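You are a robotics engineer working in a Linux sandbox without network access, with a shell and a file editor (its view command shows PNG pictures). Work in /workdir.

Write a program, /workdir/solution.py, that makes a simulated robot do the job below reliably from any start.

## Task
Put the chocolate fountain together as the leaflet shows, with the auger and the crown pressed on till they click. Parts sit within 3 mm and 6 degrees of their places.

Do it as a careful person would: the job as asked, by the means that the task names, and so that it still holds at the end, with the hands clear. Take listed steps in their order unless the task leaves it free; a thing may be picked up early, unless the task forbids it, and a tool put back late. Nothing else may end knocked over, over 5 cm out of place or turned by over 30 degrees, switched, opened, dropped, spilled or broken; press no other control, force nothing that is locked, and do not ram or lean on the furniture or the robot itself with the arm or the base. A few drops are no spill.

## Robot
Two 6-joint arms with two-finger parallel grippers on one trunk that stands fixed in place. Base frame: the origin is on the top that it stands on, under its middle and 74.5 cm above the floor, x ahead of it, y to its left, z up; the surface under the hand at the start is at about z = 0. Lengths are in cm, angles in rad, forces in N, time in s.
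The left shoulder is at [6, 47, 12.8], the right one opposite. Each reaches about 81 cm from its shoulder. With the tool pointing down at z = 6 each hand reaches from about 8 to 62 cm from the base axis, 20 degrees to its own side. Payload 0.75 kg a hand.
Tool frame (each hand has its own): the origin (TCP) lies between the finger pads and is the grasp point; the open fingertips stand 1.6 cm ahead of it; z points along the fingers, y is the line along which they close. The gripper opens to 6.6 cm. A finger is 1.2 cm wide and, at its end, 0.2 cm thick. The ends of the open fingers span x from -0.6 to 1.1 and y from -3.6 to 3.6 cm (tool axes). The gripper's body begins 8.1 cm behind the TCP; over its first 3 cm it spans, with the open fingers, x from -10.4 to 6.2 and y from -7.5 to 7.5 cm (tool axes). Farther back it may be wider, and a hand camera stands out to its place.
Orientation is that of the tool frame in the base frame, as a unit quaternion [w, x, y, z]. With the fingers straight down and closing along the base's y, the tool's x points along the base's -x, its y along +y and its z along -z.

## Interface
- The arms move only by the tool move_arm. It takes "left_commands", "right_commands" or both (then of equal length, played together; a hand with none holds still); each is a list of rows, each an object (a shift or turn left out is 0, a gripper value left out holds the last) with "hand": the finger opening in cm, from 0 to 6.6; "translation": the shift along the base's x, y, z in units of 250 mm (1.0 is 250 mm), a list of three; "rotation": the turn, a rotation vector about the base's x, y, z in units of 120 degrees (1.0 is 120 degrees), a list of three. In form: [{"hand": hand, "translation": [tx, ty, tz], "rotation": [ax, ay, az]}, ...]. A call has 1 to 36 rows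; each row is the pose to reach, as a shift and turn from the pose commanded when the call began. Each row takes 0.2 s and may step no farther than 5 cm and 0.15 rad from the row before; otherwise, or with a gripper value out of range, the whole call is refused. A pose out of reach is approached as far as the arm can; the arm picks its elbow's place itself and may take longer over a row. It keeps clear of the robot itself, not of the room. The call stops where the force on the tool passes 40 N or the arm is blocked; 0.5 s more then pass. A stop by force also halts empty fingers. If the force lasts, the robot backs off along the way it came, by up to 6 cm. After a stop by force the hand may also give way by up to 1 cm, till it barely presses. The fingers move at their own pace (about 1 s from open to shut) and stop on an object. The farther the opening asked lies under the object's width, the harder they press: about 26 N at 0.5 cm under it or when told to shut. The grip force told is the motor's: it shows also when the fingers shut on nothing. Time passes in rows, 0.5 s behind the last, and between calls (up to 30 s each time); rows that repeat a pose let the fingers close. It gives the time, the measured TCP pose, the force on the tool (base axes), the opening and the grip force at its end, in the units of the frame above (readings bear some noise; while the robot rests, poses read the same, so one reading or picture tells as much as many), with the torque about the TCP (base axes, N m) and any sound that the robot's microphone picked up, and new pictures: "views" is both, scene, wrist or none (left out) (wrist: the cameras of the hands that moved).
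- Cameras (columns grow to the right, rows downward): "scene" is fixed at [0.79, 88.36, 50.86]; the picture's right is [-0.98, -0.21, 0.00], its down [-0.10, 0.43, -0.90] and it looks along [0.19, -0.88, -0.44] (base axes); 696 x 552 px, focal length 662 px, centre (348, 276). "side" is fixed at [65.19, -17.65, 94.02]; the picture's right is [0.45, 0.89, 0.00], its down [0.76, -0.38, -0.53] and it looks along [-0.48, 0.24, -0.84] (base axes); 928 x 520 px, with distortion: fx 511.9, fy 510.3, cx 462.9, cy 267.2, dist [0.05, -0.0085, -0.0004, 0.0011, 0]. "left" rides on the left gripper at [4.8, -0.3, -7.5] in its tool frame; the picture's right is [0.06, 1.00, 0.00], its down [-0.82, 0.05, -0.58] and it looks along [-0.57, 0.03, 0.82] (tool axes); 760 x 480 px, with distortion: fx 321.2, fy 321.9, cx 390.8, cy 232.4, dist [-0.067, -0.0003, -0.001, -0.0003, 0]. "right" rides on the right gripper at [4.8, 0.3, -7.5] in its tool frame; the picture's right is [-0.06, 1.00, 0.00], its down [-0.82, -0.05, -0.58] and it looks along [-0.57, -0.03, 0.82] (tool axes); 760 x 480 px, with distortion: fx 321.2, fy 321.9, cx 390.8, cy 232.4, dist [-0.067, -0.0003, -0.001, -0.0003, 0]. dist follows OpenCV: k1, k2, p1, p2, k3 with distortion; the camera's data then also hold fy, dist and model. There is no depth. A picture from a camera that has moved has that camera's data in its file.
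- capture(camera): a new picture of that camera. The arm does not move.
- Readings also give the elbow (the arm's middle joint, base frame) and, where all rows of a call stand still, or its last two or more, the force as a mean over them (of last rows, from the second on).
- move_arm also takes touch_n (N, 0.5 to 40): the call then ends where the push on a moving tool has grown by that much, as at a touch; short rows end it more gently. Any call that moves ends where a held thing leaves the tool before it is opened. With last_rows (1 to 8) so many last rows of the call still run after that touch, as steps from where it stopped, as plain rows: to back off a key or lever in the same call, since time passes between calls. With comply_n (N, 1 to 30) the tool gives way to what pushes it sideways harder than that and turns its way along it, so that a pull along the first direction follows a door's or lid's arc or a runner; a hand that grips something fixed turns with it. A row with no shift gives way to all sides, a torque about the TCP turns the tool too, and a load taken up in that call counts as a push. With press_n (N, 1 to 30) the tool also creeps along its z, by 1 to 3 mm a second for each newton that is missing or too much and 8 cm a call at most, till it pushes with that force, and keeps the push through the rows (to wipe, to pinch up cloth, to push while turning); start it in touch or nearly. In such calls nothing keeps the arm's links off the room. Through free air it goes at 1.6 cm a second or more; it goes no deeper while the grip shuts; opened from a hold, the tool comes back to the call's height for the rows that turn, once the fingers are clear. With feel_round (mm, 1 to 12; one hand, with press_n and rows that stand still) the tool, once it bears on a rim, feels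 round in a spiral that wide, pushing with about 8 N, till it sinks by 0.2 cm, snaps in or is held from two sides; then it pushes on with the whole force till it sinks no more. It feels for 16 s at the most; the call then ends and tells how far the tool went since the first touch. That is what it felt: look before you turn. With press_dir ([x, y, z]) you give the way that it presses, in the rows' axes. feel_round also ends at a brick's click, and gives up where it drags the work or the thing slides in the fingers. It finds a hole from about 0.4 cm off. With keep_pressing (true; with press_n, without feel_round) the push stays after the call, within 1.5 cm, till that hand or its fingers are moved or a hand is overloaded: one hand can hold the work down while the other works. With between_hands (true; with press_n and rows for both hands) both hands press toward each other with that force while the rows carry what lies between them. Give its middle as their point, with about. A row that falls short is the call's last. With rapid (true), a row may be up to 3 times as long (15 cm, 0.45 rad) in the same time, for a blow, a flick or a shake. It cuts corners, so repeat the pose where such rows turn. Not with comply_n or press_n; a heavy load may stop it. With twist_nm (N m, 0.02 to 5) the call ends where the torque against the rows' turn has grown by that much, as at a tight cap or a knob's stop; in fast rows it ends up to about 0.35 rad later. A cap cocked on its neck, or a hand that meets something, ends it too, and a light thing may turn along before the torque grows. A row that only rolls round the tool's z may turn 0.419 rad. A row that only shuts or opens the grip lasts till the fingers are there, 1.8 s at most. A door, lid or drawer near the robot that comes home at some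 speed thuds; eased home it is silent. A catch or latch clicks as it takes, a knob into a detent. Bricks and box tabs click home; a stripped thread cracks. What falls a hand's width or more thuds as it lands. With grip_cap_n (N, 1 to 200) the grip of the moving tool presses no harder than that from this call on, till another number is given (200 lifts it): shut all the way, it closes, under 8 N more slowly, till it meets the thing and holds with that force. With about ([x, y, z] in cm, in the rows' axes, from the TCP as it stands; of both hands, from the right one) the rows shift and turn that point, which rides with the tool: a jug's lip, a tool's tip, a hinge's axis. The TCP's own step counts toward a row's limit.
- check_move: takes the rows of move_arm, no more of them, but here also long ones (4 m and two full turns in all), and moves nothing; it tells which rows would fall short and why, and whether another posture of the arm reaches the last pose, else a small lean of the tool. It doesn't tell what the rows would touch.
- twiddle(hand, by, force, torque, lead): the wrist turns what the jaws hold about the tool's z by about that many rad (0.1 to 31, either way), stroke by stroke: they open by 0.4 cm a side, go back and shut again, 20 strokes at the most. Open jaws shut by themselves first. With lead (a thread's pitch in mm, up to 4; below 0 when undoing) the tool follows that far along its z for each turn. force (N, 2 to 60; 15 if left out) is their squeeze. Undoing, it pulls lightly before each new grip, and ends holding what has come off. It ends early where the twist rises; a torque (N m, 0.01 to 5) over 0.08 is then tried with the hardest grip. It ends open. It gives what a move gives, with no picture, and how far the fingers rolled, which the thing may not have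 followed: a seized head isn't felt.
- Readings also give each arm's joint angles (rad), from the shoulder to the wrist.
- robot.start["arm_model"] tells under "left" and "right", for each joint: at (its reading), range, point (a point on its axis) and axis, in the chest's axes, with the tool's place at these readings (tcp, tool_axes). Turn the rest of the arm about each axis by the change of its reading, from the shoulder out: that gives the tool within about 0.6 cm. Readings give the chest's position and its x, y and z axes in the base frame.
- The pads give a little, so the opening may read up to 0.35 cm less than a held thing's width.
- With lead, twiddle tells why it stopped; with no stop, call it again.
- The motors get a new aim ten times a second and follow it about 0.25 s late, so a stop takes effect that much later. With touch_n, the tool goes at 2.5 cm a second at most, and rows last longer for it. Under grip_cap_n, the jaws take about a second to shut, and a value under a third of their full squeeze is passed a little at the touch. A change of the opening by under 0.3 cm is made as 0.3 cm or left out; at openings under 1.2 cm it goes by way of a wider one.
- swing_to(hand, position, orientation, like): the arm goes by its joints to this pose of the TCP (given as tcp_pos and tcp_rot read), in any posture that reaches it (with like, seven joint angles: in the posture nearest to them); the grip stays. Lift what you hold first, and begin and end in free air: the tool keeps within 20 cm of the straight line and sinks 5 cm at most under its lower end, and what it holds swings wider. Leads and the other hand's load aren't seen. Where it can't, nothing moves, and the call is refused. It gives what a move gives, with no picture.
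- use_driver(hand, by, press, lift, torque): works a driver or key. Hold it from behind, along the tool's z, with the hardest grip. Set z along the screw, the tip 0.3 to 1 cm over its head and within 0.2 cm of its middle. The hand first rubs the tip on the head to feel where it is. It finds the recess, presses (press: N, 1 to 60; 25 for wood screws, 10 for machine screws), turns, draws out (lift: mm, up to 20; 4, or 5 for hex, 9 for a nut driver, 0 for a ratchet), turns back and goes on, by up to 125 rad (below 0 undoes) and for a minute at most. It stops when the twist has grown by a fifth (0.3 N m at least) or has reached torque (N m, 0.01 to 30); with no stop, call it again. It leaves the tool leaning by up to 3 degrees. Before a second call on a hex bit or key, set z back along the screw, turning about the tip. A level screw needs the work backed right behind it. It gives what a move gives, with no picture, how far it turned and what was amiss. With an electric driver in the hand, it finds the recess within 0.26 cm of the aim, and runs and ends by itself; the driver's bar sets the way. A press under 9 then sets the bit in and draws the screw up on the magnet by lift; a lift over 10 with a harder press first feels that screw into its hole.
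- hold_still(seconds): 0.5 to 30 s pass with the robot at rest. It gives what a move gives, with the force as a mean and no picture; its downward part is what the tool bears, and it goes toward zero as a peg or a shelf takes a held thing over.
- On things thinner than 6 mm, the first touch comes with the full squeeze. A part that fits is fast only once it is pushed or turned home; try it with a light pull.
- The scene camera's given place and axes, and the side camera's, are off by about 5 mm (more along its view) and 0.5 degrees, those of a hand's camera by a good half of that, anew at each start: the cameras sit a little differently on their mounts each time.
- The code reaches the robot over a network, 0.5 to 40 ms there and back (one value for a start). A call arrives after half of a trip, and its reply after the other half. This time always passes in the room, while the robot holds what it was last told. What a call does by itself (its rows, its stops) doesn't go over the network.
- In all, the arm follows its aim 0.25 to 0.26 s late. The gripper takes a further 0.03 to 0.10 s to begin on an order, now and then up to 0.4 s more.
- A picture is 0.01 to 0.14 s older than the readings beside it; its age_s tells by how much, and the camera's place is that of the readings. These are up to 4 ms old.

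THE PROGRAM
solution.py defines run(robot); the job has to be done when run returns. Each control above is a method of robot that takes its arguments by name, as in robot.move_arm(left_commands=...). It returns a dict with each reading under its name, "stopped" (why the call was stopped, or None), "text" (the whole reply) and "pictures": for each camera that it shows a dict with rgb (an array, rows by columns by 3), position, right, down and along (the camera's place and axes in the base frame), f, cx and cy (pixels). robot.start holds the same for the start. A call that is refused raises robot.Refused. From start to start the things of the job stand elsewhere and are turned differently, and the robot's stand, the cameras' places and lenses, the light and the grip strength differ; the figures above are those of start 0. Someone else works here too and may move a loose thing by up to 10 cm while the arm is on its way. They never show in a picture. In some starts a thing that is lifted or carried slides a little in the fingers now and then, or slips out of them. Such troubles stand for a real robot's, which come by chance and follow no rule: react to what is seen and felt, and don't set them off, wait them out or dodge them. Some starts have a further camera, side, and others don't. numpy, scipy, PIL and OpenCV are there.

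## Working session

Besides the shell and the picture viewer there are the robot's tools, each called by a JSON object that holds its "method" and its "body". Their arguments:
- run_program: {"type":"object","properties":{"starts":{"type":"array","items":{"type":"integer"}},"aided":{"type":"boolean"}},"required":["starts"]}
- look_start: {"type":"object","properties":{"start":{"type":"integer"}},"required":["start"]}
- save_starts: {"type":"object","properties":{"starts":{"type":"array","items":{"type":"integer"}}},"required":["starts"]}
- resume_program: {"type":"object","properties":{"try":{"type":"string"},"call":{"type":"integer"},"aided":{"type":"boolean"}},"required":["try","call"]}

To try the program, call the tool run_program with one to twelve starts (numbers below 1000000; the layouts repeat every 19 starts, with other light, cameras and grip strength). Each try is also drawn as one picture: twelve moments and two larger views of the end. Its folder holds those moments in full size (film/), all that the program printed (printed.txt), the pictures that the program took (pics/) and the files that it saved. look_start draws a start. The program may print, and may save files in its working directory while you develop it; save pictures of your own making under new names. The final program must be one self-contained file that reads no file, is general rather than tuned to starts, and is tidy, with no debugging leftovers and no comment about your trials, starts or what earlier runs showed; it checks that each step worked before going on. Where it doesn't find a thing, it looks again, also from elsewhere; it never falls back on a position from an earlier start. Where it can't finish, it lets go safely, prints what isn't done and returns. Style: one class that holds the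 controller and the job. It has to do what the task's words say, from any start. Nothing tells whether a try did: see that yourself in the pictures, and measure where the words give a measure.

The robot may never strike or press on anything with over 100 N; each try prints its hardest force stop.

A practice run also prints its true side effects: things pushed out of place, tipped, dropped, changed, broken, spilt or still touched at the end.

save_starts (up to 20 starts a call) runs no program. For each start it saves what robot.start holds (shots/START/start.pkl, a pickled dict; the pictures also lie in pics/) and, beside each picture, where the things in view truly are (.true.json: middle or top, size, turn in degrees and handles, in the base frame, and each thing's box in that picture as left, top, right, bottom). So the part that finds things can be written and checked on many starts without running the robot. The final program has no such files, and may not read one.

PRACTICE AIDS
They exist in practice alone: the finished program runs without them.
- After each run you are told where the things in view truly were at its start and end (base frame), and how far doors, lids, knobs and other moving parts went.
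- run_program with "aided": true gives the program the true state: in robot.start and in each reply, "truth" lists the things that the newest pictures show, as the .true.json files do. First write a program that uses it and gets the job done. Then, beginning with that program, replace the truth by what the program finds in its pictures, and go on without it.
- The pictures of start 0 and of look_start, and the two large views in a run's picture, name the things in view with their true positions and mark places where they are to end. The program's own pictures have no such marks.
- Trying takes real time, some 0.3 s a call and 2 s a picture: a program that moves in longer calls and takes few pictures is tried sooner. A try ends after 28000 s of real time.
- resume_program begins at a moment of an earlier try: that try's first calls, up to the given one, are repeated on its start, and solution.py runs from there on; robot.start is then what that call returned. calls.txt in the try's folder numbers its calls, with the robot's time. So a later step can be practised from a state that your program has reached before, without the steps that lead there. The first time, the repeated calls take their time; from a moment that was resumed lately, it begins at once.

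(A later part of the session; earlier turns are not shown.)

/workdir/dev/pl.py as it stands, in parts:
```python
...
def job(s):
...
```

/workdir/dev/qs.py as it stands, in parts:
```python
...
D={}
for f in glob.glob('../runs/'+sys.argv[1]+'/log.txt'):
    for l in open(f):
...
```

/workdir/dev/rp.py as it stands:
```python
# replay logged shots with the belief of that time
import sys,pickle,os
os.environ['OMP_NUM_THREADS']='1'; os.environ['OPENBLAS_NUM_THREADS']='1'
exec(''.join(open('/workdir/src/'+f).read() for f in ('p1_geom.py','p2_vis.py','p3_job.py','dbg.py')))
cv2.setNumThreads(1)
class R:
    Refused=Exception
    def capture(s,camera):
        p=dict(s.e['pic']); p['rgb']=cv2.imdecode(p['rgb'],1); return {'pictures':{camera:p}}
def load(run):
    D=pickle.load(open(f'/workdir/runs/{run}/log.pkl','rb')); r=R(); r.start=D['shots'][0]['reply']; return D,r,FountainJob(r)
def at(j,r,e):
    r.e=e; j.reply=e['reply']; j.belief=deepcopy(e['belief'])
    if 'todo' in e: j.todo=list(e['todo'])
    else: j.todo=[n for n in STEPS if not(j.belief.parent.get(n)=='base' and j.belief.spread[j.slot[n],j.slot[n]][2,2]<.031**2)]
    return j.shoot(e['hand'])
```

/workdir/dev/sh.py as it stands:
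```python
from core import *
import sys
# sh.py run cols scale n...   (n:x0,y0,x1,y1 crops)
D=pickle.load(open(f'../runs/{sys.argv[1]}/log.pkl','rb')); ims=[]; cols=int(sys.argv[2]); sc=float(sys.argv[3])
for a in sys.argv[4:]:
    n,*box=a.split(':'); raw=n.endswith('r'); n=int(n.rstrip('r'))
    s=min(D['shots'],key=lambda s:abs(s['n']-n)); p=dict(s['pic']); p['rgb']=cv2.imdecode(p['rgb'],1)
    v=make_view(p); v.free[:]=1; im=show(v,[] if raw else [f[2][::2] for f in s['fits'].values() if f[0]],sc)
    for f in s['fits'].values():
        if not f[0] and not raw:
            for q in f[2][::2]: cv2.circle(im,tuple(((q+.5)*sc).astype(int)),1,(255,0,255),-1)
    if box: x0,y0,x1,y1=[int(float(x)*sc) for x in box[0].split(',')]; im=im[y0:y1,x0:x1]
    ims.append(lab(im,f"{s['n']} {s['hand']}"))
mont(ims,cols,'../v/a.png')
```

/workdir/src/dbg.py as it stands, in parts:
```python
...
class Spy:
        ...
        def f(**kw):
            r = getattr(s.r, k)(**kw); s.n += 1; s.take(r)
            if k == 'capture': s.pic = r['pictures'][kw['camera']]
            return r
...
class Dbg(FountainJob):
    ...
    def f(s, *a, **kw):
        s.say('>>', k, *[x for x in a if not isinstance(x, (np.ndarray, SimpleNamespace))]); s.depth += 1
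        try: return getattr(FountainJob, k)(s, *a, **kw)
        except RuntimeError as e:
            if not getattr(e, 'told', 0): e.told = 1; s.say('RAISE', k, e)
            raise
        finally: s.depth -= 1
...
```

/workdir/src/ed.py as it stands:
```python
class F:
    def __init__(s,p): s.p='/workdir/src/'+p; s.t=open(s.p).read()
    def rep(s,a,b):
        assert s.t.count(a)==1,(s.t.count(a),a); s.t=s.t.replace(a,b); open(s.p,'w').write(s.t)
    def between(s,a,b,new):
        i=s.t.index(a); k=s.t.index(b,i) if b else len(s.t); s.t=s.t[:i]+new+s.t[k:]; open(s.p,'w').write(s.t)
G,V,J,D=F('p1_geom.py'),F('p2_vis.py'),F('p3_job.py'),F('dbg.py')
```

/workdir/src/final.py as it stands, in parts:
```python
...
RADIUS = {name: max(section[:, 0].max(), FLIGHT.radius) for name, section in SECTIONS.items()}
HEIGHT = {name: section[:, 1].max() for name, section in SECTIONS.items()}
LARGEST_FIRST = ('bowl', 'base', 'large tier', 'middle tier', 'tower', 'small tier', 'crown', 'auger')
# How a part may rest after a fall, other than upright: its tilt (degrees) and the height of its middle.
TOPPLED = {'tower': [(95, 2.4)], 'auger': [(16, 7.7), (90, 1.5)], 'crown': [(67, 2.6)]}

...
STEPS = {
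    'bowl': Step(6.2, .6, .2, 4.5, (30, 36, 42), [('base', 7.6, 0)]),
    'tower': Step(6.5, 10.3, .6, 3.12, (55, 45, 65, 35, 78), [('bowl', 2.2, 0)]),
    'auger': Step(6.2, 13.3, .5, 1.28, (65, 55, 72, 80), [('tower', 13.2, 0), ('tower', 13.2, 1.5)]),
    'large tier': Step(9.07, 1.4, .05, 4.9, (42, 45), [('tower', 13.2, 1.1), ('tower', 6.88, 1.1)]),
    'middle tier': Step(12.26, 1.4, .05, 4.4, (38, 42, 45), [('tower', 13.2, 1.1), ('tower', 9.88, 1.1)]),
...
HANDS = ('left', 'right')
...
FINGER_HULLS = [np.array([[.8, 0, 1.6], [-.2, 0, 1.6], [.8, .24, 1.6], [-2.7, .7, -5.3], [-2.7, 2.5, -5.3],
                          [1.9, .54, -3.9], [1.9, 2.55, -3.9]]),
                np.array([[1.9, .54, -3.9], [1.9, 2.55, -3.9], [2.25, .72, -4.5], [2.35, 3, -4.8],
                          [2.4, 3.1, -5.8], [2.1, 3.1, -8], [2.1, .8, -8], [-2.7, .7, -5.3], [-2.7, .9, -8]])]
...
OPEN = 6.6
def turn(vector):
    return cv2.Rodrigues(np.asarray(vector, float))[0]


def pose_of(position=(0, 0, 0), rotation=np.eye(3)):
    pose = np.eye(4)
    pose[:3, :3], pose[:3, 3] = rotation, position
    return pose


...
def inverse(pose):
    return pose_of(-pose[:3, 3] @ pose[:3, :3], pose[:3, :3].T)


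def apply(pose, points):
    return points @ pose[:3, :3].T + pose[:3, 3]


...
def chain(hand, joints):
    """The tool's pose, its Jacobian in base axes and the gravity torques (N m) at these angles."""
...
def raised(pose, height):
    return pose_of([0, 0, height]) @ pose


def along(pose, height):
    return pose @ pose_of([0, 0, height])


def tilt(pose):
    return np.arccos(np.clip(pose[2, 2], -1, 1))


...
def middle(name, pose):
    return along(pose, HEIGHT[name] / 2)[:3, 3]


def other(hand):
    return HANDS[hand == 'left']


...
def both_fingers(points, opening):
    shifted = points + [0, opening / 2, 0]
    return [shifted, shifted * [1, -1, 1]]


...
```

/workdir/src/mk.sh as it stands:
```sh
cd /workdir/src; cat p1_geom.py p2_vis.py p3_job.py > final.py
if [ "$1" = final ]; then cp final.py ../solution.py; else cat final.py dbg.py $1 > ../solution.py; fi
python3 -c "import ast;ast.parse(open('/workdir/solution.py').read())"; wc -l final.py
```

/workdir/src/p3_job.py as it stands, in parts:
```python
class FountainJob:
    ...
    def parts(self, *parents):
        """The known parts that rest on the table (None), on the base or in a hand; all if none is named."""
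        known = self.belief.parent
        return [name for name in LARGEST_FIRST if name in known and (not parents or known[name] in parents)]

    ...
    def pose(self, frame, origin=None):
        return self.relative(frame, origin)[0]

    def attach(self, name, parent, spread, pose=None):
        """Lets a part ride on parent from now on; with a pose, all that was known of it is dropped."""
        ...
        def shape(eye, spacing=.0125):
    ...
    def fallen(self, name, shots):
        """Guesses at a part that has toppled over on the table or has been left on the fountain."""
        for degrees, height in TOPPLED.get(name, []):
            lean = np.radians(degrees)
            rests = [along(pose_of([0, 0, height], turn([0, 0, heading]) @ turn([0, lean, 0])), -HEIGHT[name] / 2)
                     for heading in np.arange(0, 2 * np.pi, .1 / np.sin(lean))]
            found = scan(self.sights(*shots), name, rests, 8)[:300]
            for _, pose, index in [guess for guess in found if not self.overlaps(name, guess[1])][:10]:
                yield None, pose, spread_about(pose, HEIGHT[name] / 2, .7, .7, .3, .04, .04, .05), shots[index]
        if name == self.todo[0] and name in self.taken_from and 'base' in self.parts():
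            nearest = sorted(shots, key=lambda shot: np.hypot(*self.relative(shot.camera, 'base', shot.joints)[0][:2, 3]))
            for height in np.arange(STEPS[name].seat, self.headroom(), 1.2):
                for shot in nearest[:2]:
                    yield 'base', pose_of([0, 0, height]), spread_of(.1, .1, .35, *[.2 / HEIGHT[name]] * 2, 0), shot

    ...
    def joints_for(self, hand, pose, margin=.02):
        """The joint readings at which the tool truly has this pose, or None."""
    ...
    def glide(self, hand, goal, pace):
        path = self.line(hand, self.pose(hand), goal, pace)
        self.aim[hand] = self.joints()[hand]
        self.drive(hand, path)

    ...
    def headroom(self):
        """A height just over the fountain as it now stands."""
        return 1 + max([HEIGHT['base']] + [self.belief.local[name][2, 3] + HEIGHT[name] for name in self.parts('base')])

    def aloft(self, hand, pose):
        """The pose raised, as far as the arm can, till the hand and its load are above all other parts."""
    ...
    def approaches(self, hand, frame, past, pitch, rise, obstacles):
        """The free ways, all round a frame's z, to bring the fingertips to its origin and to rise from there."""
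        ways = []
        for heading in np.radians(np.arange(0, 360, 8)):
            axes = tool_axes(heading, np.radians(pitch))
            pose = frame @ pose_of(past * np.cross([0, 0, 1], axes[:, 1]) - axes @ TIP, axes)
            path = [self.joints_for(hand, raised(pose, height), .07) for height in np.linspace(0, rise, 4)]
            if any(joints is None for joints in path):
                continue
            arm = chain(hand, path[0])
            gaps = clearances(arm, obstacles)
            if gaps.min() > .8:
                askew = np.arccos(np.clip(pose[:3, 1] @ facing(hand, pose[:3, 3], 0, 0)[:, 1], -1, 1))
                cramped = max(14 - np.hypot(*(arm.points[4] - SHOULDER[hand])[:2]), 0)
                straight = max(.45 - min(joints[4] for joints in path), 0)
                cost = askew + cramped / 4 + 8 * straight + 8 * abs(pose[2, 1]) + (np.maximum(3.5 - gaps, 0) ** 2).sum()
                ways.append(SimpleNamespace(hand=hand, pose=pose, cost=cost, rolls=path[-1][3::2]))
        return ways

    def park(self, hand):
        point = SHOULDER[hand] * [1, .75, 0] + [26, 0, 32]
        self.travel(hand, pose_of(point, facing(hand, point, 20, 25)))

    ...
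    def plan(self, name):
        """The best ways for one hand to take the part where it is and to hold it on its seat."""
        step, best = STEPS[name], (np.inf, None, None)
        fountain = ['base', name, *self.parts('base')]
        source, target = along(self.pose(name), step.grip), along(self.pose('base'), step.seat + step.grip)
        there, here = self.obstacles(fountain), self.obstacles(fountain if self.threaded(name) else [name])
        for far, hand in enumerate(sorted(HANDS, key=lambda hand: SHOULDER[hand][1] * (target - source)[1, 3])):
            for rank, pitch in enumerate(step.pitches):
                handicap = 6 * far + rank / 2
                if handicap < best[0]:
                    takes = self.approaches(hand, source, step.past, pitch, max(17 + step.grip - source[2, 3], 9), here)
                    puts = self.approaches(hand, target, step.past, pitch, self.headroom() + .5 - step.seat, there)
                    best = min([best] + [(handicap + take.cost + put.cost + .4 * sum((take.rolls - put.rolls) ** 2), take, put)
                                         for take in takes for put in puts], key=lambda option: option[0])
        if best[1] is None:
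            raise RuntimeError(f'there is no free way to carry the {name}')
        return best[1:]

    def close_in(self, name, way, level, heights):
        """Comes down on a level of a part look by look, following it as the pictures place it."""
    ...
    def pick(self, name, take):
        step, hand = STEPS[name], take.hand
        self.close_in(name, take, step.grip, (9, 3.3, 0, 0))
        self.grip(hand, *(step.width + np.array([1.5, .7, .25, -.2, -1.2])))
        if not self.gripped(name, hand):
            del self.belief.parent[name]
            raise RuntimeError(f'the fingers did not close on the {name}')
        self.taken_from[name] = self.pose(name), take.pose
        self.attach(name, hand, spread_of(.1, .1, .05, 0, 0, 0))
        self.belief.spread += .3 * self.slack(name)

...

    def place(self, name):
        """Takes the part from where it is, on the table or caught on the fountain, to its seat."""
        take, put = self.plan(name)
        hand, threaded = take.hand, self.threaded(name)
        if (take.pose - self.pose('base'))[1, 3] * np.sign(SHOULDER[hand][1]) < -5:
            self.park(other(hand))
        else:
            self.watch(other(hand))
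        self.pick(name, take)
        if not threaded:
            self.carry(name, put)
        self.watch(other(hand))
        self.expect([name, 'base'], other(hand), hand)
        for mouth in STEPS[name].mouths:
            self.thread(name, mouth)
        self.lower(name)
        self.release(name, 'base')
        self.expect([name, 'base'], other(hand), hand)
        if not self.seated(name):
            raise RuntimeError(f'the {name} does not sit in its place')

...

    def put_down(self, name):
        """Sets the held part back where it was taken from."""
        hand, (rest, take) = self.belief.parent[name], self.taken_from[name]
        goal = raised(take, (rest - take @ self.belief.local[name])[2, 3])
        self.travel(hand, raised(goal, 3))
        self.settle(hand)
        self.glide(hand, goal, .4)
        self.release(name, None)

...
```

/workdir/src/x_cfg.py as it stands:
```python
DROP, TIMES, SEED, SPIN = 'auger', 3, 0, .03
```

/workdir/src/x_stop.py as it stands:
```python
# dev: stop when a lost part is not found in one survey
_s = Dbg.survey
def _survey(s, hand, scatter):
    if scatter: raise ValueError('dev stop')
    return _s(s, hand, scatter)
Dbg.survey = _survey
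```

{"method": "run_program", "body": {"starts": [1,2,3,8,10,17], "aided": true}}

```text
start 1: the program ran to its end; ended at 1069 s after 380 calls; force stops 5, the hardest at 60 N; side effects: none; picture: runs/021_start1/film.png
truly, at the start (base frame, cm): chocolate fountain base middle [25.6, -7.1, 3.8], turned 28.0 degrees; fountain bowl middle [35.0, 19.9, 2.1], turned -91.0 degrees; fountain tower middle [22.7, 26.4, 7.0], turned -57.0 degrees; large tier middle [38.0, -26.0, 1.7], turned -90.0 degrees; middle tier middle [25.2, -36.0, 1.7], turned -90.0 degrees; small tier middle [24.5, -24.5, 1.7], turned -90.0 degrees; auger middle [22.3, 11.2, 8.0], turned -91.0 degrees; fountain crown middle [42.6, -37.2, 1.8], turned -132.0 degrees; parts tray middle [32.0, -30.5, 0.8], turned -90.0 degrees; parts tray middle [30.9, 18.0, 0.8], turned -91.0 degrees; leaflet middle [60.8, -13.0, 13.3], turned -90.0 degrees
truly, at the end (base frame, cm): chocolate fountain base middle [25.6, -7.1, 3.8], turned 28.0 degrees; fountain bowl middle [25.7, -7.1, 7.9], turned -107.0 degrees; fountain tower middle [25.7, -7.1, 13.1], turned -81.0 degrees; large tier middle [38.0, -26.0, 1.7], turned -90.0 degrees; middle tier middle [25.2, -36.0, 1.7], turned -90.0 degrees; small tier middle [24.5, -24.5, 1.7], turned -90.0 degrees; auger middle [13.9, 13.2, 2.0], turned -107.0 degrees; fountain crown middle [42.6, -37.2, 1.8], turned -132.0 degrees; parts tray middle [32.0, -30.5, 0.8], turned -90.0 degrees; parts tray middle [30.9, 18.0, 0.8], turned -91.0 degrees; leaflet middle [60.8, -13.0, 13.3], turned -90.0 degrees
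Setback: the fingers did not close on the auger
Setback: the fingers did not close on the auger
Setback: the fingers did not close on the auger
Setback: the fingers did not close on the auger
Setback: the fingers did not close on the auger
Not done: auger, large tier, middle tier, small tier, crown
calls 380 pics 132 time 1069.2 cpu 639

start 2: the program ran to its end; ended at 772 s after 341 calls; force stops 0; side effects: none; picture: runs/021_start2/film.png
truly, at the start (base frame, cm): chocolate fountain base middle [23.4, 2.8, 3.8], turned 27.0 degrees; fountain bowl middle [37.5, 27.6, 2.1], turned 176.0 degrees; fountain tower middle [21.9, 35.3, 7.0], turned 176.0 degrees; large tier middle [38.0, -16.0, 1.7], turned -90.0 degrees; middle tier middle [25.2, -26.0, 1.7], turned -90.0 degrees; small tier middle [26.4, -13.4, 1.7], turned 95.0 degrees; auger middle [23.5, 19.5, 8.0], turned -90.0 degrees; fountain crown middle [39.9, -30.0, 1.8], turned -71.0 degrees; parts tray middle [32.0, -20.5, 0.8], turned -90.0 degrees; leaflet middle [57.8, 4.5, 13.3], turned -90.0 degrees; parts tray middle [32.0, 26.5, 0.8], turned -90.0 degrees
truly, at the end (base frame, cm): chocolate fountain base middle [23.4, 2.8, 3.8], turned 27.0 degrees; fountain bowl middle [23.4, 2.7, 7.9], turned 120.0 degrees; fountain tower middle [23.4, 2.8, 13.1], turned 103.0 degrees; large tier middle [38.0, -16.0, 1.7], turned -90.0 degrees; middle tier middle [25.2, -26.0, 1.7], turned -90.0 degrees; small tier middle [26.4, -13.4, 1.7], turned 95.0 degrees; auger middle [23.4, 2.8, 13.8], turned -124.0 degrees; fountain crown middle [39.9, -30.0, 1.8], turned -71.0 degrees; parts tray middle [32.0, -20.5, 0.8], turned -90.0 degrees; parts tray middle [31.9, 26.6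, 0.8], turned -90.0 degrees; leaflet middle [57.8, 4.5, 13.3], turned -90.0 degrees
recovered 1
recovered 2
ValueError: dev done
calls 341 pics 133 time 771.3 cpu 353

start 3: the program ran to its end; ended at 797 s after 347 calls; force stops 0; side effects: none; picture: runs/021_start3/film.png
truly, at the start (base frame, cm): chocolate fountain base middle [33.3, 2.7, 3.8], turned 103.0 degrees; fountain bowl middle [35.7, 29.3, 2.1], turned -93.0 degrees; fountain tower middle [16.8, 38.1, 6.6], turned -109.0 degrees; large tier middle [38.2, -15.7, 1.7], turned -92.0 degrees; middle tier middle [25.1, -25.3, 1.7], turned -92.0 degrees; small tier middle [26.5, -14.1, 1.7], turned 0.0 degrees; auger middle [22.8, 21.0, 8.0], turned -93.0 degrees; fountain crown middle [42.4, -26.4, 1.8], turned 99.0 degrees; parts tray middle [31.6, 27.5, 0.8], turned -93.0 degrees; leaflet middle [57.5, 3.0, 13.3], turned -90.0 degrees; parts tray middle [32.0, -20.0, 0.8], turned -92.0 degrees
truly, at the end (base frame, cm): chocolate fountain base middle [33.3, 2.7, 3.8], turned 103.0 degrees; fountain bowl middle [33.3, 2.6, 7.9], turned -109.0 degrees; fountain tower middle [33.2, 2.7, 13.1], turned -70.0 degrees; large tier middle [38.2, -15.7, 1.7], turned -92.0 degrees; middle tier middle [25.1, -25.3, 1.7], turned -92.0 degrees; small tier middle [26.5, -14.1, 1.7], turned 0.0 degrees; auger middle [33.3, 2.7, 13.8], turned -52.0 degrees; fountain crown middle [42.4, -26.4, 1.8], turned 99.0 degrees; parts tray middle [32.0, -20.0, 0.8], turned -92.0 degrees; leaflet middle [57.5, 3.0, 13.3], turned -90.0 degrees; parts tray middle [31.6, 27.6, 0.8], turned -93.0 degrees
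recovered 1
recovered 2
ValueError: dev done
calls 347 pics 133 time 796.8 cpu 341

start 8: the program ran to its end; ended at 563 s after 251 calls; force stops 0; side effects: none; picture: runs/021_start8/film.png
truly, at the start (base frame, cm): chocolate fountain base middle [27.2, -7.9, 3.8], turned -86.0 degrees; fountain bowl middle [35.1, 16.5, 2.1], turned -90.0 degrees; fountain tower middle [21.8, 24.2, 7.0], turned -176.0 degrees; large tier middle [36.8, -26.2, 1.7], turned -88.0 degrees; middle tier middle [24.4, -36.6, 1.7], turned -88.0 degrees; small tier middle [23.3, -25.2, 1.7], turned -88.0 degrees; auger middle [22.6, 7.6, 8.0], turned -90.0 degrees; fountain crown middle [41.7, -37.8, 1.8], turned 41.0 degrees; parts tray middle [31.0, -30.9, 0.8], turned -88.0 degrees; parts tray middle [31.1, 14.6, 0.8], turned -90.0 degrees; leaflet middle [57.7, -16.2, 13.3], turned -92.0 degrees
truly, at the end (base frame, cm): chocolate fountain base middle [27.2, -7.9, 3.8], turned -86.0 degrees; fountain bowl middle [27.2, -7.9, 7.9], turned -122.0 degrees; fountain tower middle [27.2, -8.0, 13.1], turned 175.0 degrees; large tier middle [36.8, -26.2, 1.7], turned -88.0 degrees; middle tier middle [24.4, -36.6, 1.7], turned -88.0 degrees; small tier middle [23.3, -25.2, 1.7], turned -88.0 degrees; auger middle [14.6, 7.5, 2.0], turned -84.0 degrees; fountain crown middle [41.7, -37.8, 1.8], turned 41.0 degrees; parts tray middle [31.0, -30.9, 0.8], turned -88.0 degrees; parts tray middle [31.8, 13.3, 0.8], turned -92.0 degrees; leaflet middle [57.7, -16.2, 13.3], turned -92.0 degrees
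recovered 1
Setback: there is no free way to carry the auger
Setback: there is no free way to carry the auger
Setback: there is no free way to carry the auger
Setback: there is no free way to carry the auger
Setback: there is no free way to carry the auger
Not done: auger, large tier, middle tier, small tier, crown
calls 251 pics 87 time 562.9 cpu 324

start 10: the program ran to its end; ended at 787 s after 338 calls; force stops 0; side effects: none; picture: runs/021_start10/film.png
truly, at the start (base frame, cm): chocolate fountain base middle [26.2, 4.4, 3.8], turned -89.0 degrees; fountain bowl middle [31.0, 28.5, 2.1], turned -90.0 degrees; fountain tower middle [4.0, 30.4, 6.6], turned -50.0 degrees; large tier middle [32.7, -15.4, 1.7], turned -6.0 degrees; middle tier middle [20.2, -26.0, 1.7], turned -91.0 degrees; small tier middle [19.7, -14.5, 1.7], turned -91.0 degrees; auger middle [18.5, 19.5, 8.0], turned -90.0 degrees; fountain crown middle [33.1, -30.0, 1.8], turned -178.0 degrees; leaflet middle [52.5, 3.0, 13.3], turned -90.0 degrees; parts tray middle [27.1, -20.6, 0.8], turned -91.0 degrees; parts tray middle [27.0, 26.5, 0.8], turned -90.0 degrees
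truly, at the end (base frame, cm): chocolate fountain base middle [26.2, 4.4, 3.8], turned -89.0 degrees; fountain bowl middle [26.2, 4.4, 7.9], turned -115.0 degrees; fountain tower middle [26.1, 4.4, 13.1], turned -57.0 degrees; large tier middle [32.7, -15.4, 1.7], turned -6.0 degrees; middle tier middle [20.2, -26.0, 1.7], turned -91.0 degrees; small tier middle [19.7, -14.5, 1.7], turned -91.0 degrees; auger middle [26.2, 4.4, 13.8], turned -49.0 degrees; fountain crown middle [33.1, -30.0, 1.8], turned -178.0 degrees; parts tray middle [27.1, -20.6, 0.8], turned -91.0 degrees; leaflet middle [52.5, 3.0, 13.3], turned -90.0 degrees; parts tray middle [27.0, 26.5, 0.8], turned -90.0 degrees
recovered 1
recovered 2
ValueError: dev done
calls 338 pics 133 time 786.7 cpu 325

start 17: the program ran to its end; ended at 708 s after 288 calls; force stops 0; side effects: none; picture: runs/021_start17/film.png
truly, at the start (base frame, cm): chocolate fountain base middle [20.9, -1.9, 3.8], turned 127.0 degrees; fountain bowl middle [28.8, 24.6, 2.1], turned -88.0 degrees; fountain tower middle [13.5, 29.3, 7.0], turned -124.0 degrees; large tier middle [34.0, -23.5, 1.7], turned 85.0 degrees; middle tier middle [20.2, -31.0, 1.7], turned -90.0 degrees; small tier middle [19.5, -19.5, 1.7], turned -90.0 degrees; auger middle [16.6, 15.2, 8.0], turned -88.0 degrees; fountain crown middle [36.1, -34.3, 1.8], turned -168.0 degrees; leaflet middle [52.5, -2.0, 13.3], turned -90.0 degrees; parts tray middle [24.9, 22.5, 0.8], turned -88.0 degrees; parts tray middle [27.0, -25.5, 0.8], turned -90.0 degrees
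truly, at the end (base frame, cm): chocolate fountain base middle [20.9, -1.9, 3.8], turned 127.0 degrees; fountain bowl middle [21.0, -1.9, 7.9], turned -120.0 degrees; fountain tower middle [20.9, -2.0, 13.1], turned -164.0 degrees; large tier middle [34.0, -23.5, 1.7], turned 85.0 degrees; middle tier middle [20.2, -31.0, 1.7], turned -90.0 degrees; small tier middle [19.5, -19.5, 1.7], turned -90.0 degrees; auger middle [16.6, 14.7, 8.0], turned -16.0 degrees; fountain crown middle [36.1, -34.3, 1.8], turned -168.0 degrees; parts tray middle [24.8, 22.5, 0.8], turned -88.0 degrees; parts tray middle [27.0, -25.5, 0.8], turned -90.0 degrees; leaflet middle [52.5, -2.0, 13.3], turned -90.0 degrees
recovered 1
recovered 2
ValueError: dev stop
calls 288 pics 107 time 707.7 cpu 426
```

```bash
cd /workdir/runs && grep -H "IDENT" 021_*/log.txt | awk -F'[][]' '{split($2,a," "); if (a[1]>40) print}' | sed 's/  */ /g; s/\/log.txt//; s/021_start//; s/IDENT auger//' | cut -c1-175; awk '/DROP/{on=1} on&&/>> pick/{k++} k==1' 021_start1/log.txt | sed 's/  */ /g' | grep -E "auger|mv|grip|TEXT|RAISE" | head -32 | cut -c1-190
```

```text
1:[155 341.5]  MISSING [-0.011, -0.019, -0.023] ([13.9, 13.2, 2.0], 100) 6.6s
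1:[155 341.5]  [21.61 11.13 3.21] tilt [-54.7 14.6] ERR [ 0.45 -0.13 0.04] true z -0.6 tilt 100 [0.131, 0.126, 0.123] ([13.9, 13.2, 2.0], 100) 107.0s
1:[205 496.9]  MISSING [-0.003, -0.011, -0.012] ([13.9, 13.2, 2.0], 100) 6.3s
1:[205 496.9]  [21.42 11.15 3.39] tilt [-54.5 14.8] ERR [ 0.29 -0.09 0.14] true z -0.6 tilt 100 [0.139, 0.136, 0.129] ([13.9, 13.2, 2.0], 100) 103.4s
1:[255 652.5]  MISSING [-0.014, -0.018, -0.018] ([13.9, 13.2, 2.0], 100) 6.0s
1:[255 652.5]  [21.35 11.18 3.2 ] tilt [-54.4 15.2] ERR [ 0.23 -0.01 -0.06] true z -0.6 tilt 100 [0.147, 0.132, 0.127] ([13.9, 13.2, 2.0], 100) 89.9s
1:[305 808.1]  MISSING [0.003, -0.022, -0.022] ([13.9, 13.2, 2.0], 100) 5.1s
1:[305 808.1]  [21.35 11.12 3.23] tilt [-54.3 15.4] ERR [ 0.25 -0.04 -0.07] true z -0.6 tilt 100 [0.144, 0.129, 0.127] ([13.9, 13.2, 2.0], 100) 95.2s
1:[355 964.8]  MISSING [-0.006, -0.013, -0.018] ([13.9, 13.2, 2.0], 100) 5.7s
1:[355 964.8]  [21.35 11.15 3.12] tilt [-54.4 15.3] ERR [ 0.23 -0.02 -0.13] true z -0.6 tilt 100 [0.142, 0.135, 0.13] ([13.9, 13.2, 2.0], 100) 101.6s
10:[158 343.5]  [18.64 19.37 0.35] tilt [-0.1 -0.3] ERR [ 0.04 -0.17 -0.05] true z 0.4 tilt 1 [0.216, 0.214, 0.214] ([18.6, 19.5, 8.0], 1) 12.7s
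10:[215 486.8]  MISSING [-0.01, -0.013, -0.013] ([18.0, 17.6, 7.8], 16) 7.1s
10:[215 486.8]  [18.62 19.62 0.46] tilt [ -3.9 -15.6] ERR [ 0.1 -0.05 -0.04] true z 0.1 tilt 16 [0.225, 0.224, 0.224] ([18.0, 17.6, 7.8], 16) 95.3s
10:[282 668.1]  MISSING [-0.017, -0.018, -0.019] ([17.1, 20.8, 7.8], 15) 4.9s
10:[282 668.1]  [18.67 19.36 0.49] tilt [-10.8 9.9] ERR [ 0.14 -0.12 0.03] true z 0.2 tilt 15 [0.219, 0.214, 0.209] ([17.1, 20.8, 7.8], 15) 92.2s
17:[151 341.3]  MISSING [0.005, -0.001, -0.003] ([17.6, 16.8, 7.8], 16) 9.2s
17:[151 341.3]  [16.65 14.95 0.48] tilt [ 9. 11.6] ERR [ 0.25 -0.31 0.03] true z 0.1 tilt 16 [0.246, 0.242, 0.238] ([17.6, 16.8, 7.8], 16) 106.6s
17:[215 521.7]  MISSING [-0.009, -0.011, -0.013] ([18.0, 16.3, 7.8], 16) 10.2s
17:[215 521.7]  [16.63 14.84 0.5 ] tilt [12.6 8.6] ERR [ 0.3 -0.31 0.02] true z 0.1 tilt 16 [0.237, 0.235, 0.234] ([18.0, 16.3, 7.8], 16) 101.3s
17:[288 707.7]  MISSING [0.07, 0.059, 0.024] ([16.6, 14.7, 8.0], 4) 8.9s
17:[288 707.7]  MISSING [0.086, 0.08, 0.077] ([16.6, 14.7, 8.0], 4) 85.4s
2:[153 339.9]  MISSING [0.002, 0.001, 0.001] ([21.6, 19.9, 7.8], 16) 7.2s
2:[153 339.9]  [23.74 19.7 0.38] tilt [-15.8 2.5] ERR [ 0.04 0.13 -0.13] true z 0.1 tilt 16 [0.227, 0.224, 0.222] ([21.6, 19.9, 7.8], 16) 107.3s
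2:[223 508.7]  MISSING [-0.006, -0.008, -0.01] ([24.6, 17.9, 7.8], 17) 8.1s
2:[223 508.7]  [23.4 19.82 0.42] tilt [ 9.6 -13.1] ERR [ 0.07 0.19 -0.09] true z 0.0 tilt 17 [0.227, 0.214, 0.213] ([24.6, 17.9, 7.8], 17) 101.7s
2:[284 666.5]  [23.3 20.12 0.37] tilt [-0.3 0.4] ERR [-0.04 0.28 -0.03] true z 0.4 tilt 2 [0.17, 0.161, 0.156] ([23.3, 19.9, 8.0], 2) 10.8s
3:[154 326.1]  MISSING [0.006, 0.004, 0.004] ([23.7, 22.6, 7.8], 16) 9.1s
3:[154 326.1]  [22.92 20.89 0.47] tilt [ 8.1 12.9] ERR [ 0.3 -0. -0. ] true z 0.1 tilt 16 [0.216, 0.206, 0.179] ([23.7, 22.6, 7.8], 16) 99.1s
3:[220 505.4]  MISSING [-0.003, -0.009, -0.018] ([22.5, 21.2, 2.7], 90) 4.7s
3:[220 505.4]  [24.24 28.78 2.47] tilt [-10.3 -56.4] ERR [ 0.37 0.1 -0.23] true z 1.4 tilt 90 [0.152, 0.144, 0.14] ([22.5, 21.2, 2.7], 90) 99.7s
3:[290 695.6]  [23.04 20.9 0.36] tilt [ 0.3 -0.3] ERR [ 0.29 -0.04 -0.04] true z 0.4 tilt 1 [0.246, 0.244, 0.244] ([22.8, 20.9, 8.0], 1) 12.5s
8:[166 336.7]  MISSING [-0.008, -0.011, -0.011] ([33.2, 9.4, 1.6], 90) 7.7s
8:[166 336.7]  [25.72 8.2 1.47] tilt [56.9 6.7] ERR [ 0.06 -0.31 -0.17] true z 0.2 tilt 90 [0.173, 0.168, 0.167] ([33.2, 9.4, 1.6], 90) 106.7s
8:[226 503.8]  MISSING [-0.005, -0.014, -0.016] ([14.6, 7.5, 2.0], 100) 8.4s
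8:[226 503.8]  [22.31 7.21 3.11] tilt [-56.6 0.4] ERR [ 0.21 -0.24 -0.11] true z -0.9 tilt 100 [0.129, 0.127, 0.127] ([14.6, 7.5, 2.0], 100) 98.1s
[158 386.7] >> pick auger
[160 401.9] mv l 70 [ 7.8 14.82 10.76] off [-0.19 -0.07 -0.14] dq [-2. 5. -3. -7. -3. 1.] F [-1. -1. 4.] w 6.6 0.0
[161 401.9] fit l auger q 0.24 sh 0.85 n 186 [-0.05 -0.08 0.03 0.41 -0.21 0.25] 
[161 401.9] est auger [21.59 11.17 3.17] tilt [-54.6 14.7] ERR [ 0.44 -0.09 -0.03] true z -0.6 tilt 100 
[162 404.5] mv l 9 [ 7.93 14.9 5.01] off [-0.06 -0.03 -0.08] dq [ 1. 2. -2. -6. -3. 4.] F [-0. -0. 3.] w 6.6 0.1
[163 404.5] fit l auger q 0.31 sh 1.00 n 213 [-0.01 0.05 -0.02 0.19 -0.19 -0.52] 
[163 404.5] est auger [21.6 11.15 3.2 ] tilt [-54.6 14.8] ERR [ 0.45 -0.09 -0.01] true z -0.6 tilt 100 
[164 406.3] mv l 5 [ 7.74 14.91 2.37] off [-0.26 -0.02 0.56] dq [-11. -16. -2. -7. 15. 35.] F [-4. 10. 28.] w 6.6 0.0
[165 406.3] fit l auger q 0.30 sh 1.00 n 203 [ 0.03 0.05 -0.01 0.15 -0.19 -0.59] 
[165 406.3] est auger [21.59 11.14 3.21] tilt [-54.6 14.8] ERR [ 0.45 -0.09 -0. ] true z -0.6 tilt 100 
[166 407.7] mv l 3 [ 7.73 14.92 2.34] off [-0.28 -0.02 0.53] dq [-14. -15. -1. -2. 15. 34.] F [-7. 8. 27.] w 6.6 0.4
[167 408.6] TEXT stops so far: 1, the hardest at 51 N | stopped in row 1 (left hand): the force on the tool passed its limit at 51 N (the readings are from after the stop); the commanded pos
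[167 408.6] grip l 0.08000000000000007 4.96 0.0
[167 408.6] RAISE pick the fingers did not close on the auger
[168 409.7] TEXT stops so far: 1, the hardest at 51 N
[168 409.7] grip l 6.6 6.53 0.1
[169 417.5] TEXT stops so far: 1, the hardest at 51 N
[170 425.3] TEXT stops so far: 1, the hardest at 51 N
[171 426.0] TEXT stops so far: 1, the hardest at 51 N
[171 426.0] mv l 73 [31.72 35.78 32.97] off [-0.32 0.49 0.97] dq [ 35. -3. -35. -35. 38. 74.] F [-1. -1. -4.] w 6.55 0.1
[172 426.8] TEXT stops so far: 1, the hardest at 51 N
[173 427.7] TEXT stops so far: 1, the hardest at 51 N
[173 427.7] grip r 6.6 6.6 0.1
[174 434.9] TEXT stops so far: 1, the hardest at 51 N
[175 441.6] TEXT stops so far: 1, the hardest at 51 N
[175 441.6] mv r 64 [ 31.98 -35.2 32.11] off [-0.02 0.04 0.11] dq [ 1. -0. -3. 1. 2. 1.] F [-4. -3. -5.] w 6.6 0.0
[176 442.4] TEXT stops so far: 1, the hardest at 51 N
[176 442.4] >> fit_part auger
[177 444.8] TEXT stops so far: 1, the hardest at 51 N
[177 444.8] mv l 9 [34.93 40.95 29.91] off [-0.07 -0.05 -0.08] dq [-0. -0. 2. -4. 1. 6.] F [ 0. -1. 4.] w 6.55 0.0
[179 448.3] TEXT stops so far: 1, the hardest at 51 N
[179 448.3] mv l 14 [34.06 24.02 30.08] off [0.06 0.02 0.08] dq [ 1. 3. -6. 0. 5. 1.] F [-4. 5. -5.] w 6.55 0.0
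```

```bash
cd /workdir/dev && python3 - <<'E'
from rp import *
D,r,j=load('021_start1')
for n in (163,165,215,265):
    e=min(D['shots'],key=lambda e:abs(e['n']-n)); at(j,r,e); P=j.pose('left'); print(e['n'],P[2,:3],[apply(P,f[:2]) for f in both_fingers(FINGER_HULLS[0],6.6)])
E
python3 sh.py 021_start1 2 .9 163r 165r; python3 -c "
import cv2,glob,numpy as np
a=cv2.imread('../v/a.png'); f=sorted(glob.glob('../runs/021_start8/film/*')); print(f[-3:]); b=cv2.imread(f[-1]); b=cv2.resize(b,None,fx=a.shape[0]/b.shape[0],fy=a.shape[0]/b.shape[0]); cv2.imwrite('../v/a.png',np.hstack([a,b]))"
```

```text
163 [-0.55 -0.13 -0.83] [array([[ 8.98, 17.77,  2.82],
       [ 9.8 , 17.61,  3.37]]), array([[ 7.17, 11.48,  3.68],
       [ 7.99, 11.32,  4.23]])]
165 [-0.56 -0.12 -0.82] [array([[ 8.91, 17.75,  0.21],
       [ 9.72, 17.57,  0.78]]), array([[ 6.91, 11.51,  1.  ],
       [ 7.72, 11.32,  1.57]])]
215 [-0.57 -0.04 -0.82] [array([[ 8.75, 17.96,  0.25],
       [ 9.54, 17.75,  0.82]]), array([[ 6.88, 11.63,  0.51],
       [ 7.68, 11.42,  1.08]])]
265 [-0.57 -0.07 -0.82] [array([[ 8.79, 17.93,  0.25],
       [ 9.58, 17.72,  0.82]]), array([[ 6.85, 11.63,  0.73],
       [ 7.65, 11.43,  1.3 ]])]
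['../runs/021_start8/film/09_373s.png', '../runs/021_start8/film/10_467s.png', '../runs/021_start8/film/11_563s.png']
```

View /workdir/v/a.png

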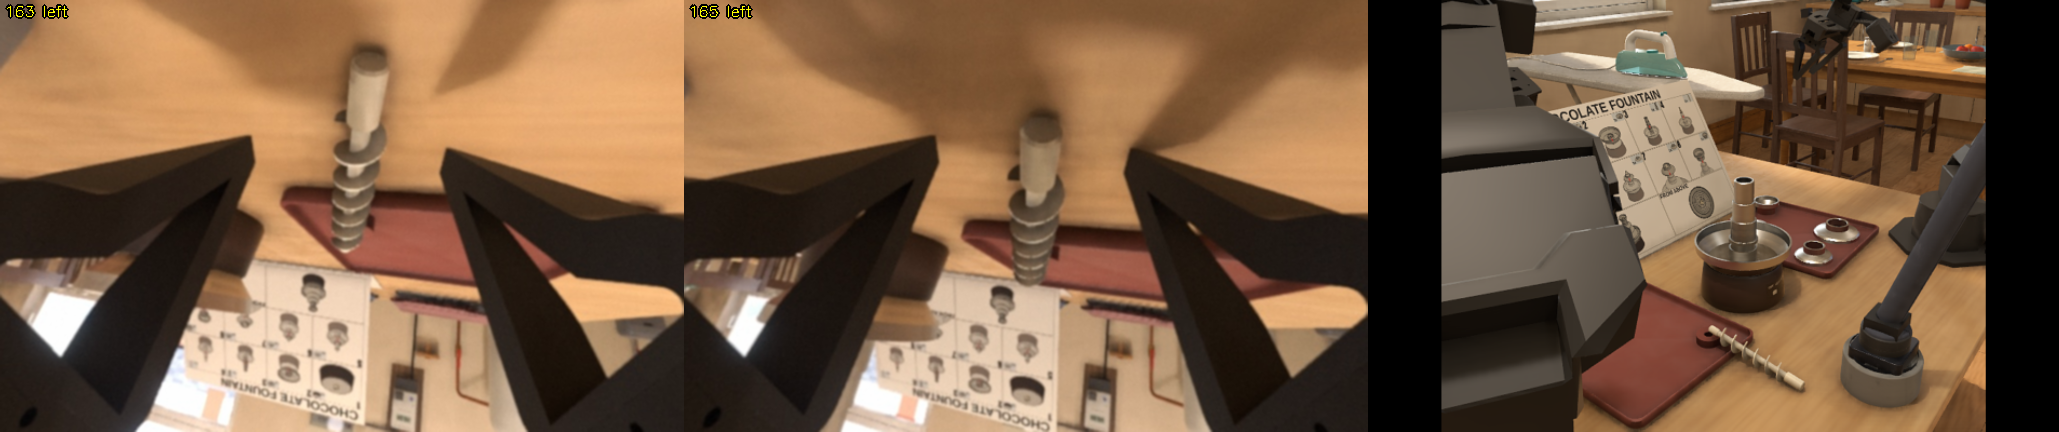

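```bash
cd /workdir/src && python3 - <<'E'
from ed import *
G.rep('''# How a part may rest after a fall, other than upright: its tilt (degrees) and the height of its middle.
TOPPLED = {'tower': [(95, 2.4)], 'auger': [(16, 7.7), (90, 1.5)], 'crown': [(67, 2.6)]}''','''# How a part may rest after a fall, other than upright: the height of its middle and its tilts (degrees).
TOPPLED = {'tower': [(2.4, [95])], 'auger': [(7.8, [4, 10, 16]), (1.8, [90])], 'crown': [(2.6, [67])]}''')
J.rep('''        for degrees, height in TOPPLED.get(name, []):
            lean = np.radians(degrees)
''','''        for height, tilts in TOPPLED.get(name, []):
''')
J.rep("for heading in np.arange(0, 2 * np.pi, .1 / np.sin(lean))]","for lean in np.radians(tilts) for heading in np.arange(0, 2 * np.pi, .1 / np.sin(lean))]")
J.rep(".7, .7, .3, .04, .04, .05)",".7, .7, .35, .05, .05, .05)")
J.rep('''            path = [self.joints_for(hand, raised(pose, height), .07)''','''            pose = raised(pose, max(.45 - apply(pose, fingers)[:, 2].min(), 0))
            path = [self.joints_for(hand, raised(pose, height), .07)''')
J.rep('''        ways = []
        for heading in''','''        ways, fingers = [], np.vstack(both_fingers(FINGER_HULLS[0], OPEN))
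        for heading in''')
J.rep('''        self.close_in(name, take, step.grip, (9, 3.3, 0, 0))
''','''        self.close_in(name, take, step.grip, (9, 3.3, 0, 0))
        if self.reply[hand + '_wrist_force'][2] > 12:
            self.glide(hand, raised(self.pose(hand), .1), .3)
''')
J.rep("max(17 + step.grip - source[2, 3], 9)","max(17 - self.pose(name)[2, 3], 9)")
J.rep('''        """The best ways for one hand to take the part where it is and to hold it on its seat."""''','''        """The best ways for one hand to take the part where it is and to hold it on its seat, or two Nones."""''')
J.rep('''        if best[1] is None:
            raise RuntimeError(f'there is no free way to carry the {name}')
''','')
J.rep('''        take, put = self.plan(name)
''','''        take, put = self.plan(name)
        if take is None and name in self.parts(None):
            self.bring_out(name)
            take, put = self.plan(name)
        if take is None:
            raise RuntimeError(f'there is no free way to carry the {name}')
''')
J.rep('''    def place(self, name):''','''    def bring_out(self, name):
        """Moves a part that lies awkwardly to a spot that a fitted part has left free, with its top ahead."""
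        take, move = self.way_out(name)
        self.park(other(take.hand))
        self.pick(name, take)
        self.put_down(name, move)

    def way_out(self, name):
        step, pose, obstacles = STEPS[name], self.pose(name), self.obstacles([name])
        spots = [rest[:3, 3] + [0, 0, .3] for each, (rest, _) in self.taken_from.items() if each not in self.todo]
        moves = [pose_of(spot, turn([0, 0, .6 * np.sign(spot[1]) - np.arctan2(pose[1, 2], pose[0, 2])]))
                 @ pose_of(middle(name, pose) * [-1, -1, 0]) for spot in spots]
        takes = [way for hand in HANDS for pitch in (50, 70, 90, 110, 130)
                 for way in self.approaches(hand, along(pose, step.grip), step.past, pitch, 15, obstacles)]
        for take in sorted(takes, key=lambda way: way.cost - 2 * tilt(way.pose)):
            for move in moves:
                if self.joints_for(take.hand, move @ take.pose, .1) is not None:
                    return take, move
        raise RuntimeError(f'there is no free way to take the {name}')

    def place(self, name):''')
J.rep('''    def put_down(self, name):
        """Sets the held part back where it was taken from."""
        hand, (rest, take) = self.belief.parent[name], self.taken_from[name]
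        goal = raised(''','''    def put_down(self, name, move=np.eye(4)):
        """Sets the held part back where it was taken from, or where a move carries that place."""
        hand, (rest, take) = self.belief.parent[name], self.taken_from[name]
        goal = move @ raised(''')
E
sh mk.sh "x_stop.py x_drop.py x_cfg.py"; cd ../dev; cat > pl2.py <<'E'
from pl import *
rng=np.random.default_rng(int(sys.argv[2])); name=sys.argv[1]
def sweep(j,hd,a,b,P):
    j.attach(name,hd,np.zeros((6,6)),inverse(a)@P); A,B=j.aloft(hd,a),j.aloft(hd,b); qa,qb=j.joints_for(hd,A),j.joints_for(hd,B)
    z=min(min(along(chain(hd,qa+(qb-qa)*u).pose@j.belief.local[name],h)[2,3] for h in (0,HEIGHT[name])) for u in np.linspace(0,1,11)); j.attach(name,None,np.zeros((6,6)),P); return round(z)
for s in range(19):
  j=job(s)
  for n in STEPS:
    if n==name: break
    j.taken_from[n]=j.pose(n),0; j.attach(n,'base',np.zeros((6,6)),pose_of([0,0,STEPS[n].seat])); j.todo.remove(n)
  p=j.pose(name)[:2,3]; print(s,end=': ')
  for k in range(4):
    h=rng.uniform(-np.pi,np.pi); z,(deg,)=TOPPLED[name][-1]; c=p+(HEIGHT[name]*.6)*np.array([np.cos(h),np.sin(h)])+rng.normal(size=2)*2
    P=along(pose_of([*c,z],turn([0,0,h])@turn([0,np.radians(deg),0])),-HEIGHT[name]/2)
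    if min(np.hypot(*(along(P,u)-j.pose(o))[:2,3])-RADIUS[o] for u in np.linspace(0,HEIGHT[name],5) for o in j.parts(None) if o!=name)<RADIUS[name]: print('-',end=' | '); continue
    j.attach(name,None,np.zeros((6,6)),P)
    try:
        a,b=j.plan(name)
        if a is None:
            a,m=j.way_out(name); print(f'h{np.degrees(h):.0f} OUT {a.hand[0]} p{180-np.degrees(tilt(inverse(P)@a.pose)):.0f} y{a.pose[2,1]:.1f} c{a.cost:.0f} z{sweep(j,a.hand,a.pose,m@a.pose,P)}',middle(name,m@P)[:2].round(),end=' '); P=m@P; j.attach(name,None,np.zeros((6,6)),P); a,b=j.plan(name)
        if a is None: print('FAIL2',end=' | '); continue
        print(f'{a.hand[0]} y{abs(a.pose[2,1]):.1f} c{a.cost:.0f} z{sweep(j,a.hand,a.pose,raised(b.pose,j.headroom()+.5-STEPS[n].seat),P)}',end=' | ')
    except RuntimeError: print(f'h{np.degrees(h):.0f} FAIL',along(P,STEPS[n].grip)[:2,3].round(),j.pose('base')[:2,3].round(),end=' | ')
  print(flush=True)
E
export OMP_NUM_THREADS=1 OPENBLAS_NUM_THREADS=1; (python3 pl2.py auger 1 > /tmp/a.txt 2>&1 & python3 pl2.py tower 1 > /tmp/b.txt 2>&1; wait); cat /tmp/a.txt /tmp/b.txt | sed 's/l y0.[01] c[0-4] z[12][0-9]/ok/g'
```

```text
1118 final.py
0: l y0.0 c7 z20 | ok | ok | ok | 
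1: - | ok | h-107 FAIL [18. -3.] [26. -7.] | - | 
2: ok | - | h-138 OUT l p110 y-0.3 c7 z32 [38. 28.] ok | ok | 
3: ok | ok | r y0.5 c14 z22 | ok | 
4: ok | l y0.3 c4 z13 | r y0.7 c18 z22 | ok | 
5: ok | ok | ok | ok | 
6: l y0.1 c7 z13 | ok | ok | ok | 
7: l y0.5 c10 z21 | - | ok | - | 
8: ok | ok | ok | ok | 
9: r y0.7 c24 z22 | h-87 OUT l p110 y-0.7 c17 z22 [36. 36.] ok | ok | ok | 
10: ok | l y0.1 c12 z18 | h-107 OUT l p110 y-0.7 c19 z18 [31. 28.] ok | - | 
11: ok | ok | ok | - | 
12: ok | l y0.0 c6 z21 | h-35 OUT l p90 y0.7 c13 z34 [36. 29.] ok | h-135 OUT l p110 y-0.7 c19 z18 [36. 28.] ok | 
13: l y0.1 c8 z17 | l y0.7 c10 z22 | ok | l y0.1 c6 z16 | 
14: ok | ok | ok | ok | 
15: h-21 OUT l p110 y0.0 c2 z33 [36. 21.] ok | ok | ok | ok | 
16: ok | h-8 OUT l p90 y0.8 c19 z33 [36. 29.] ok | ok | ok | 
17: ok | - | ok | ok | 
18: ok | ok | h-128 OUT l p110 y-0.4 c8 z31 [28. 30.] ok | h-132 OUT l p110 y-0.1 c5 z32 [28. 30.] ok | 
0: ok | l y0.3 c6 z14 | h118 OUT l p130 y0.0 c7 z22 [32. 31.] ok | ok | 
1: l y0.4 c5 z12 | ok | l y0.8 c14 z17 | l y0.5 c6 z14 | 
2: l y0.7 c16 z12 | - | ok | ok | 
3: ok | ok | l y0.5 c6 z13 | ok | 
4: l y0.8 c22 z11 | l y0.3 c3 z16 | ok | l y0.4 c6 z16 | 
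5: ok | h121 OUT l p130 y0.0 c8 z22 [36. 28.] ok | ok | ok | 
6: l y0.7 c12 z14 | ok | l y0.4 c6 z15 | l y0.6 c13 z18 | 
7: l y0.3 c4 z14 | l y0.6 c9 z15 | l y0.8 c21 z18 | l y0.4 c4 z13 | 
8: ok | ok | ok | ok | 
9: - | l y0.7 c14 z17 | ok | ok | 
10: ok | l y0.1 c6 z12 | l y0.5 c8 z18 | ok | 
11: h99 OUT l p130 y0.0 c3 z23 [36. 28.] ok | ok | l y0.8 c15 z18 | l y0.3 c3 z17 | 
12: h103 OUT l p130 y0.7 c22 z14 [36. 28.] ok | ok | l y0.6 c18 z15 | ok | 
13: l y0.3 c4 z13 | - | ok | l y0.4 c4 z15 | 
14: l y0.7 c12 z11 | ok | ok | l y0.7 c13 z11 | 
15: ok | l y0.3 c7 z14 | h126 OUT l p130 y0.0 c9 z23 [36. 21.] ok | ok | 
16: ok | ok | ok | ok | 
17: ok | l y0.5 c5 z18 | ok | ok | 
18: l y0.6 c10 z11 | ok | ok | l y0.1 c5 z16 | 
```

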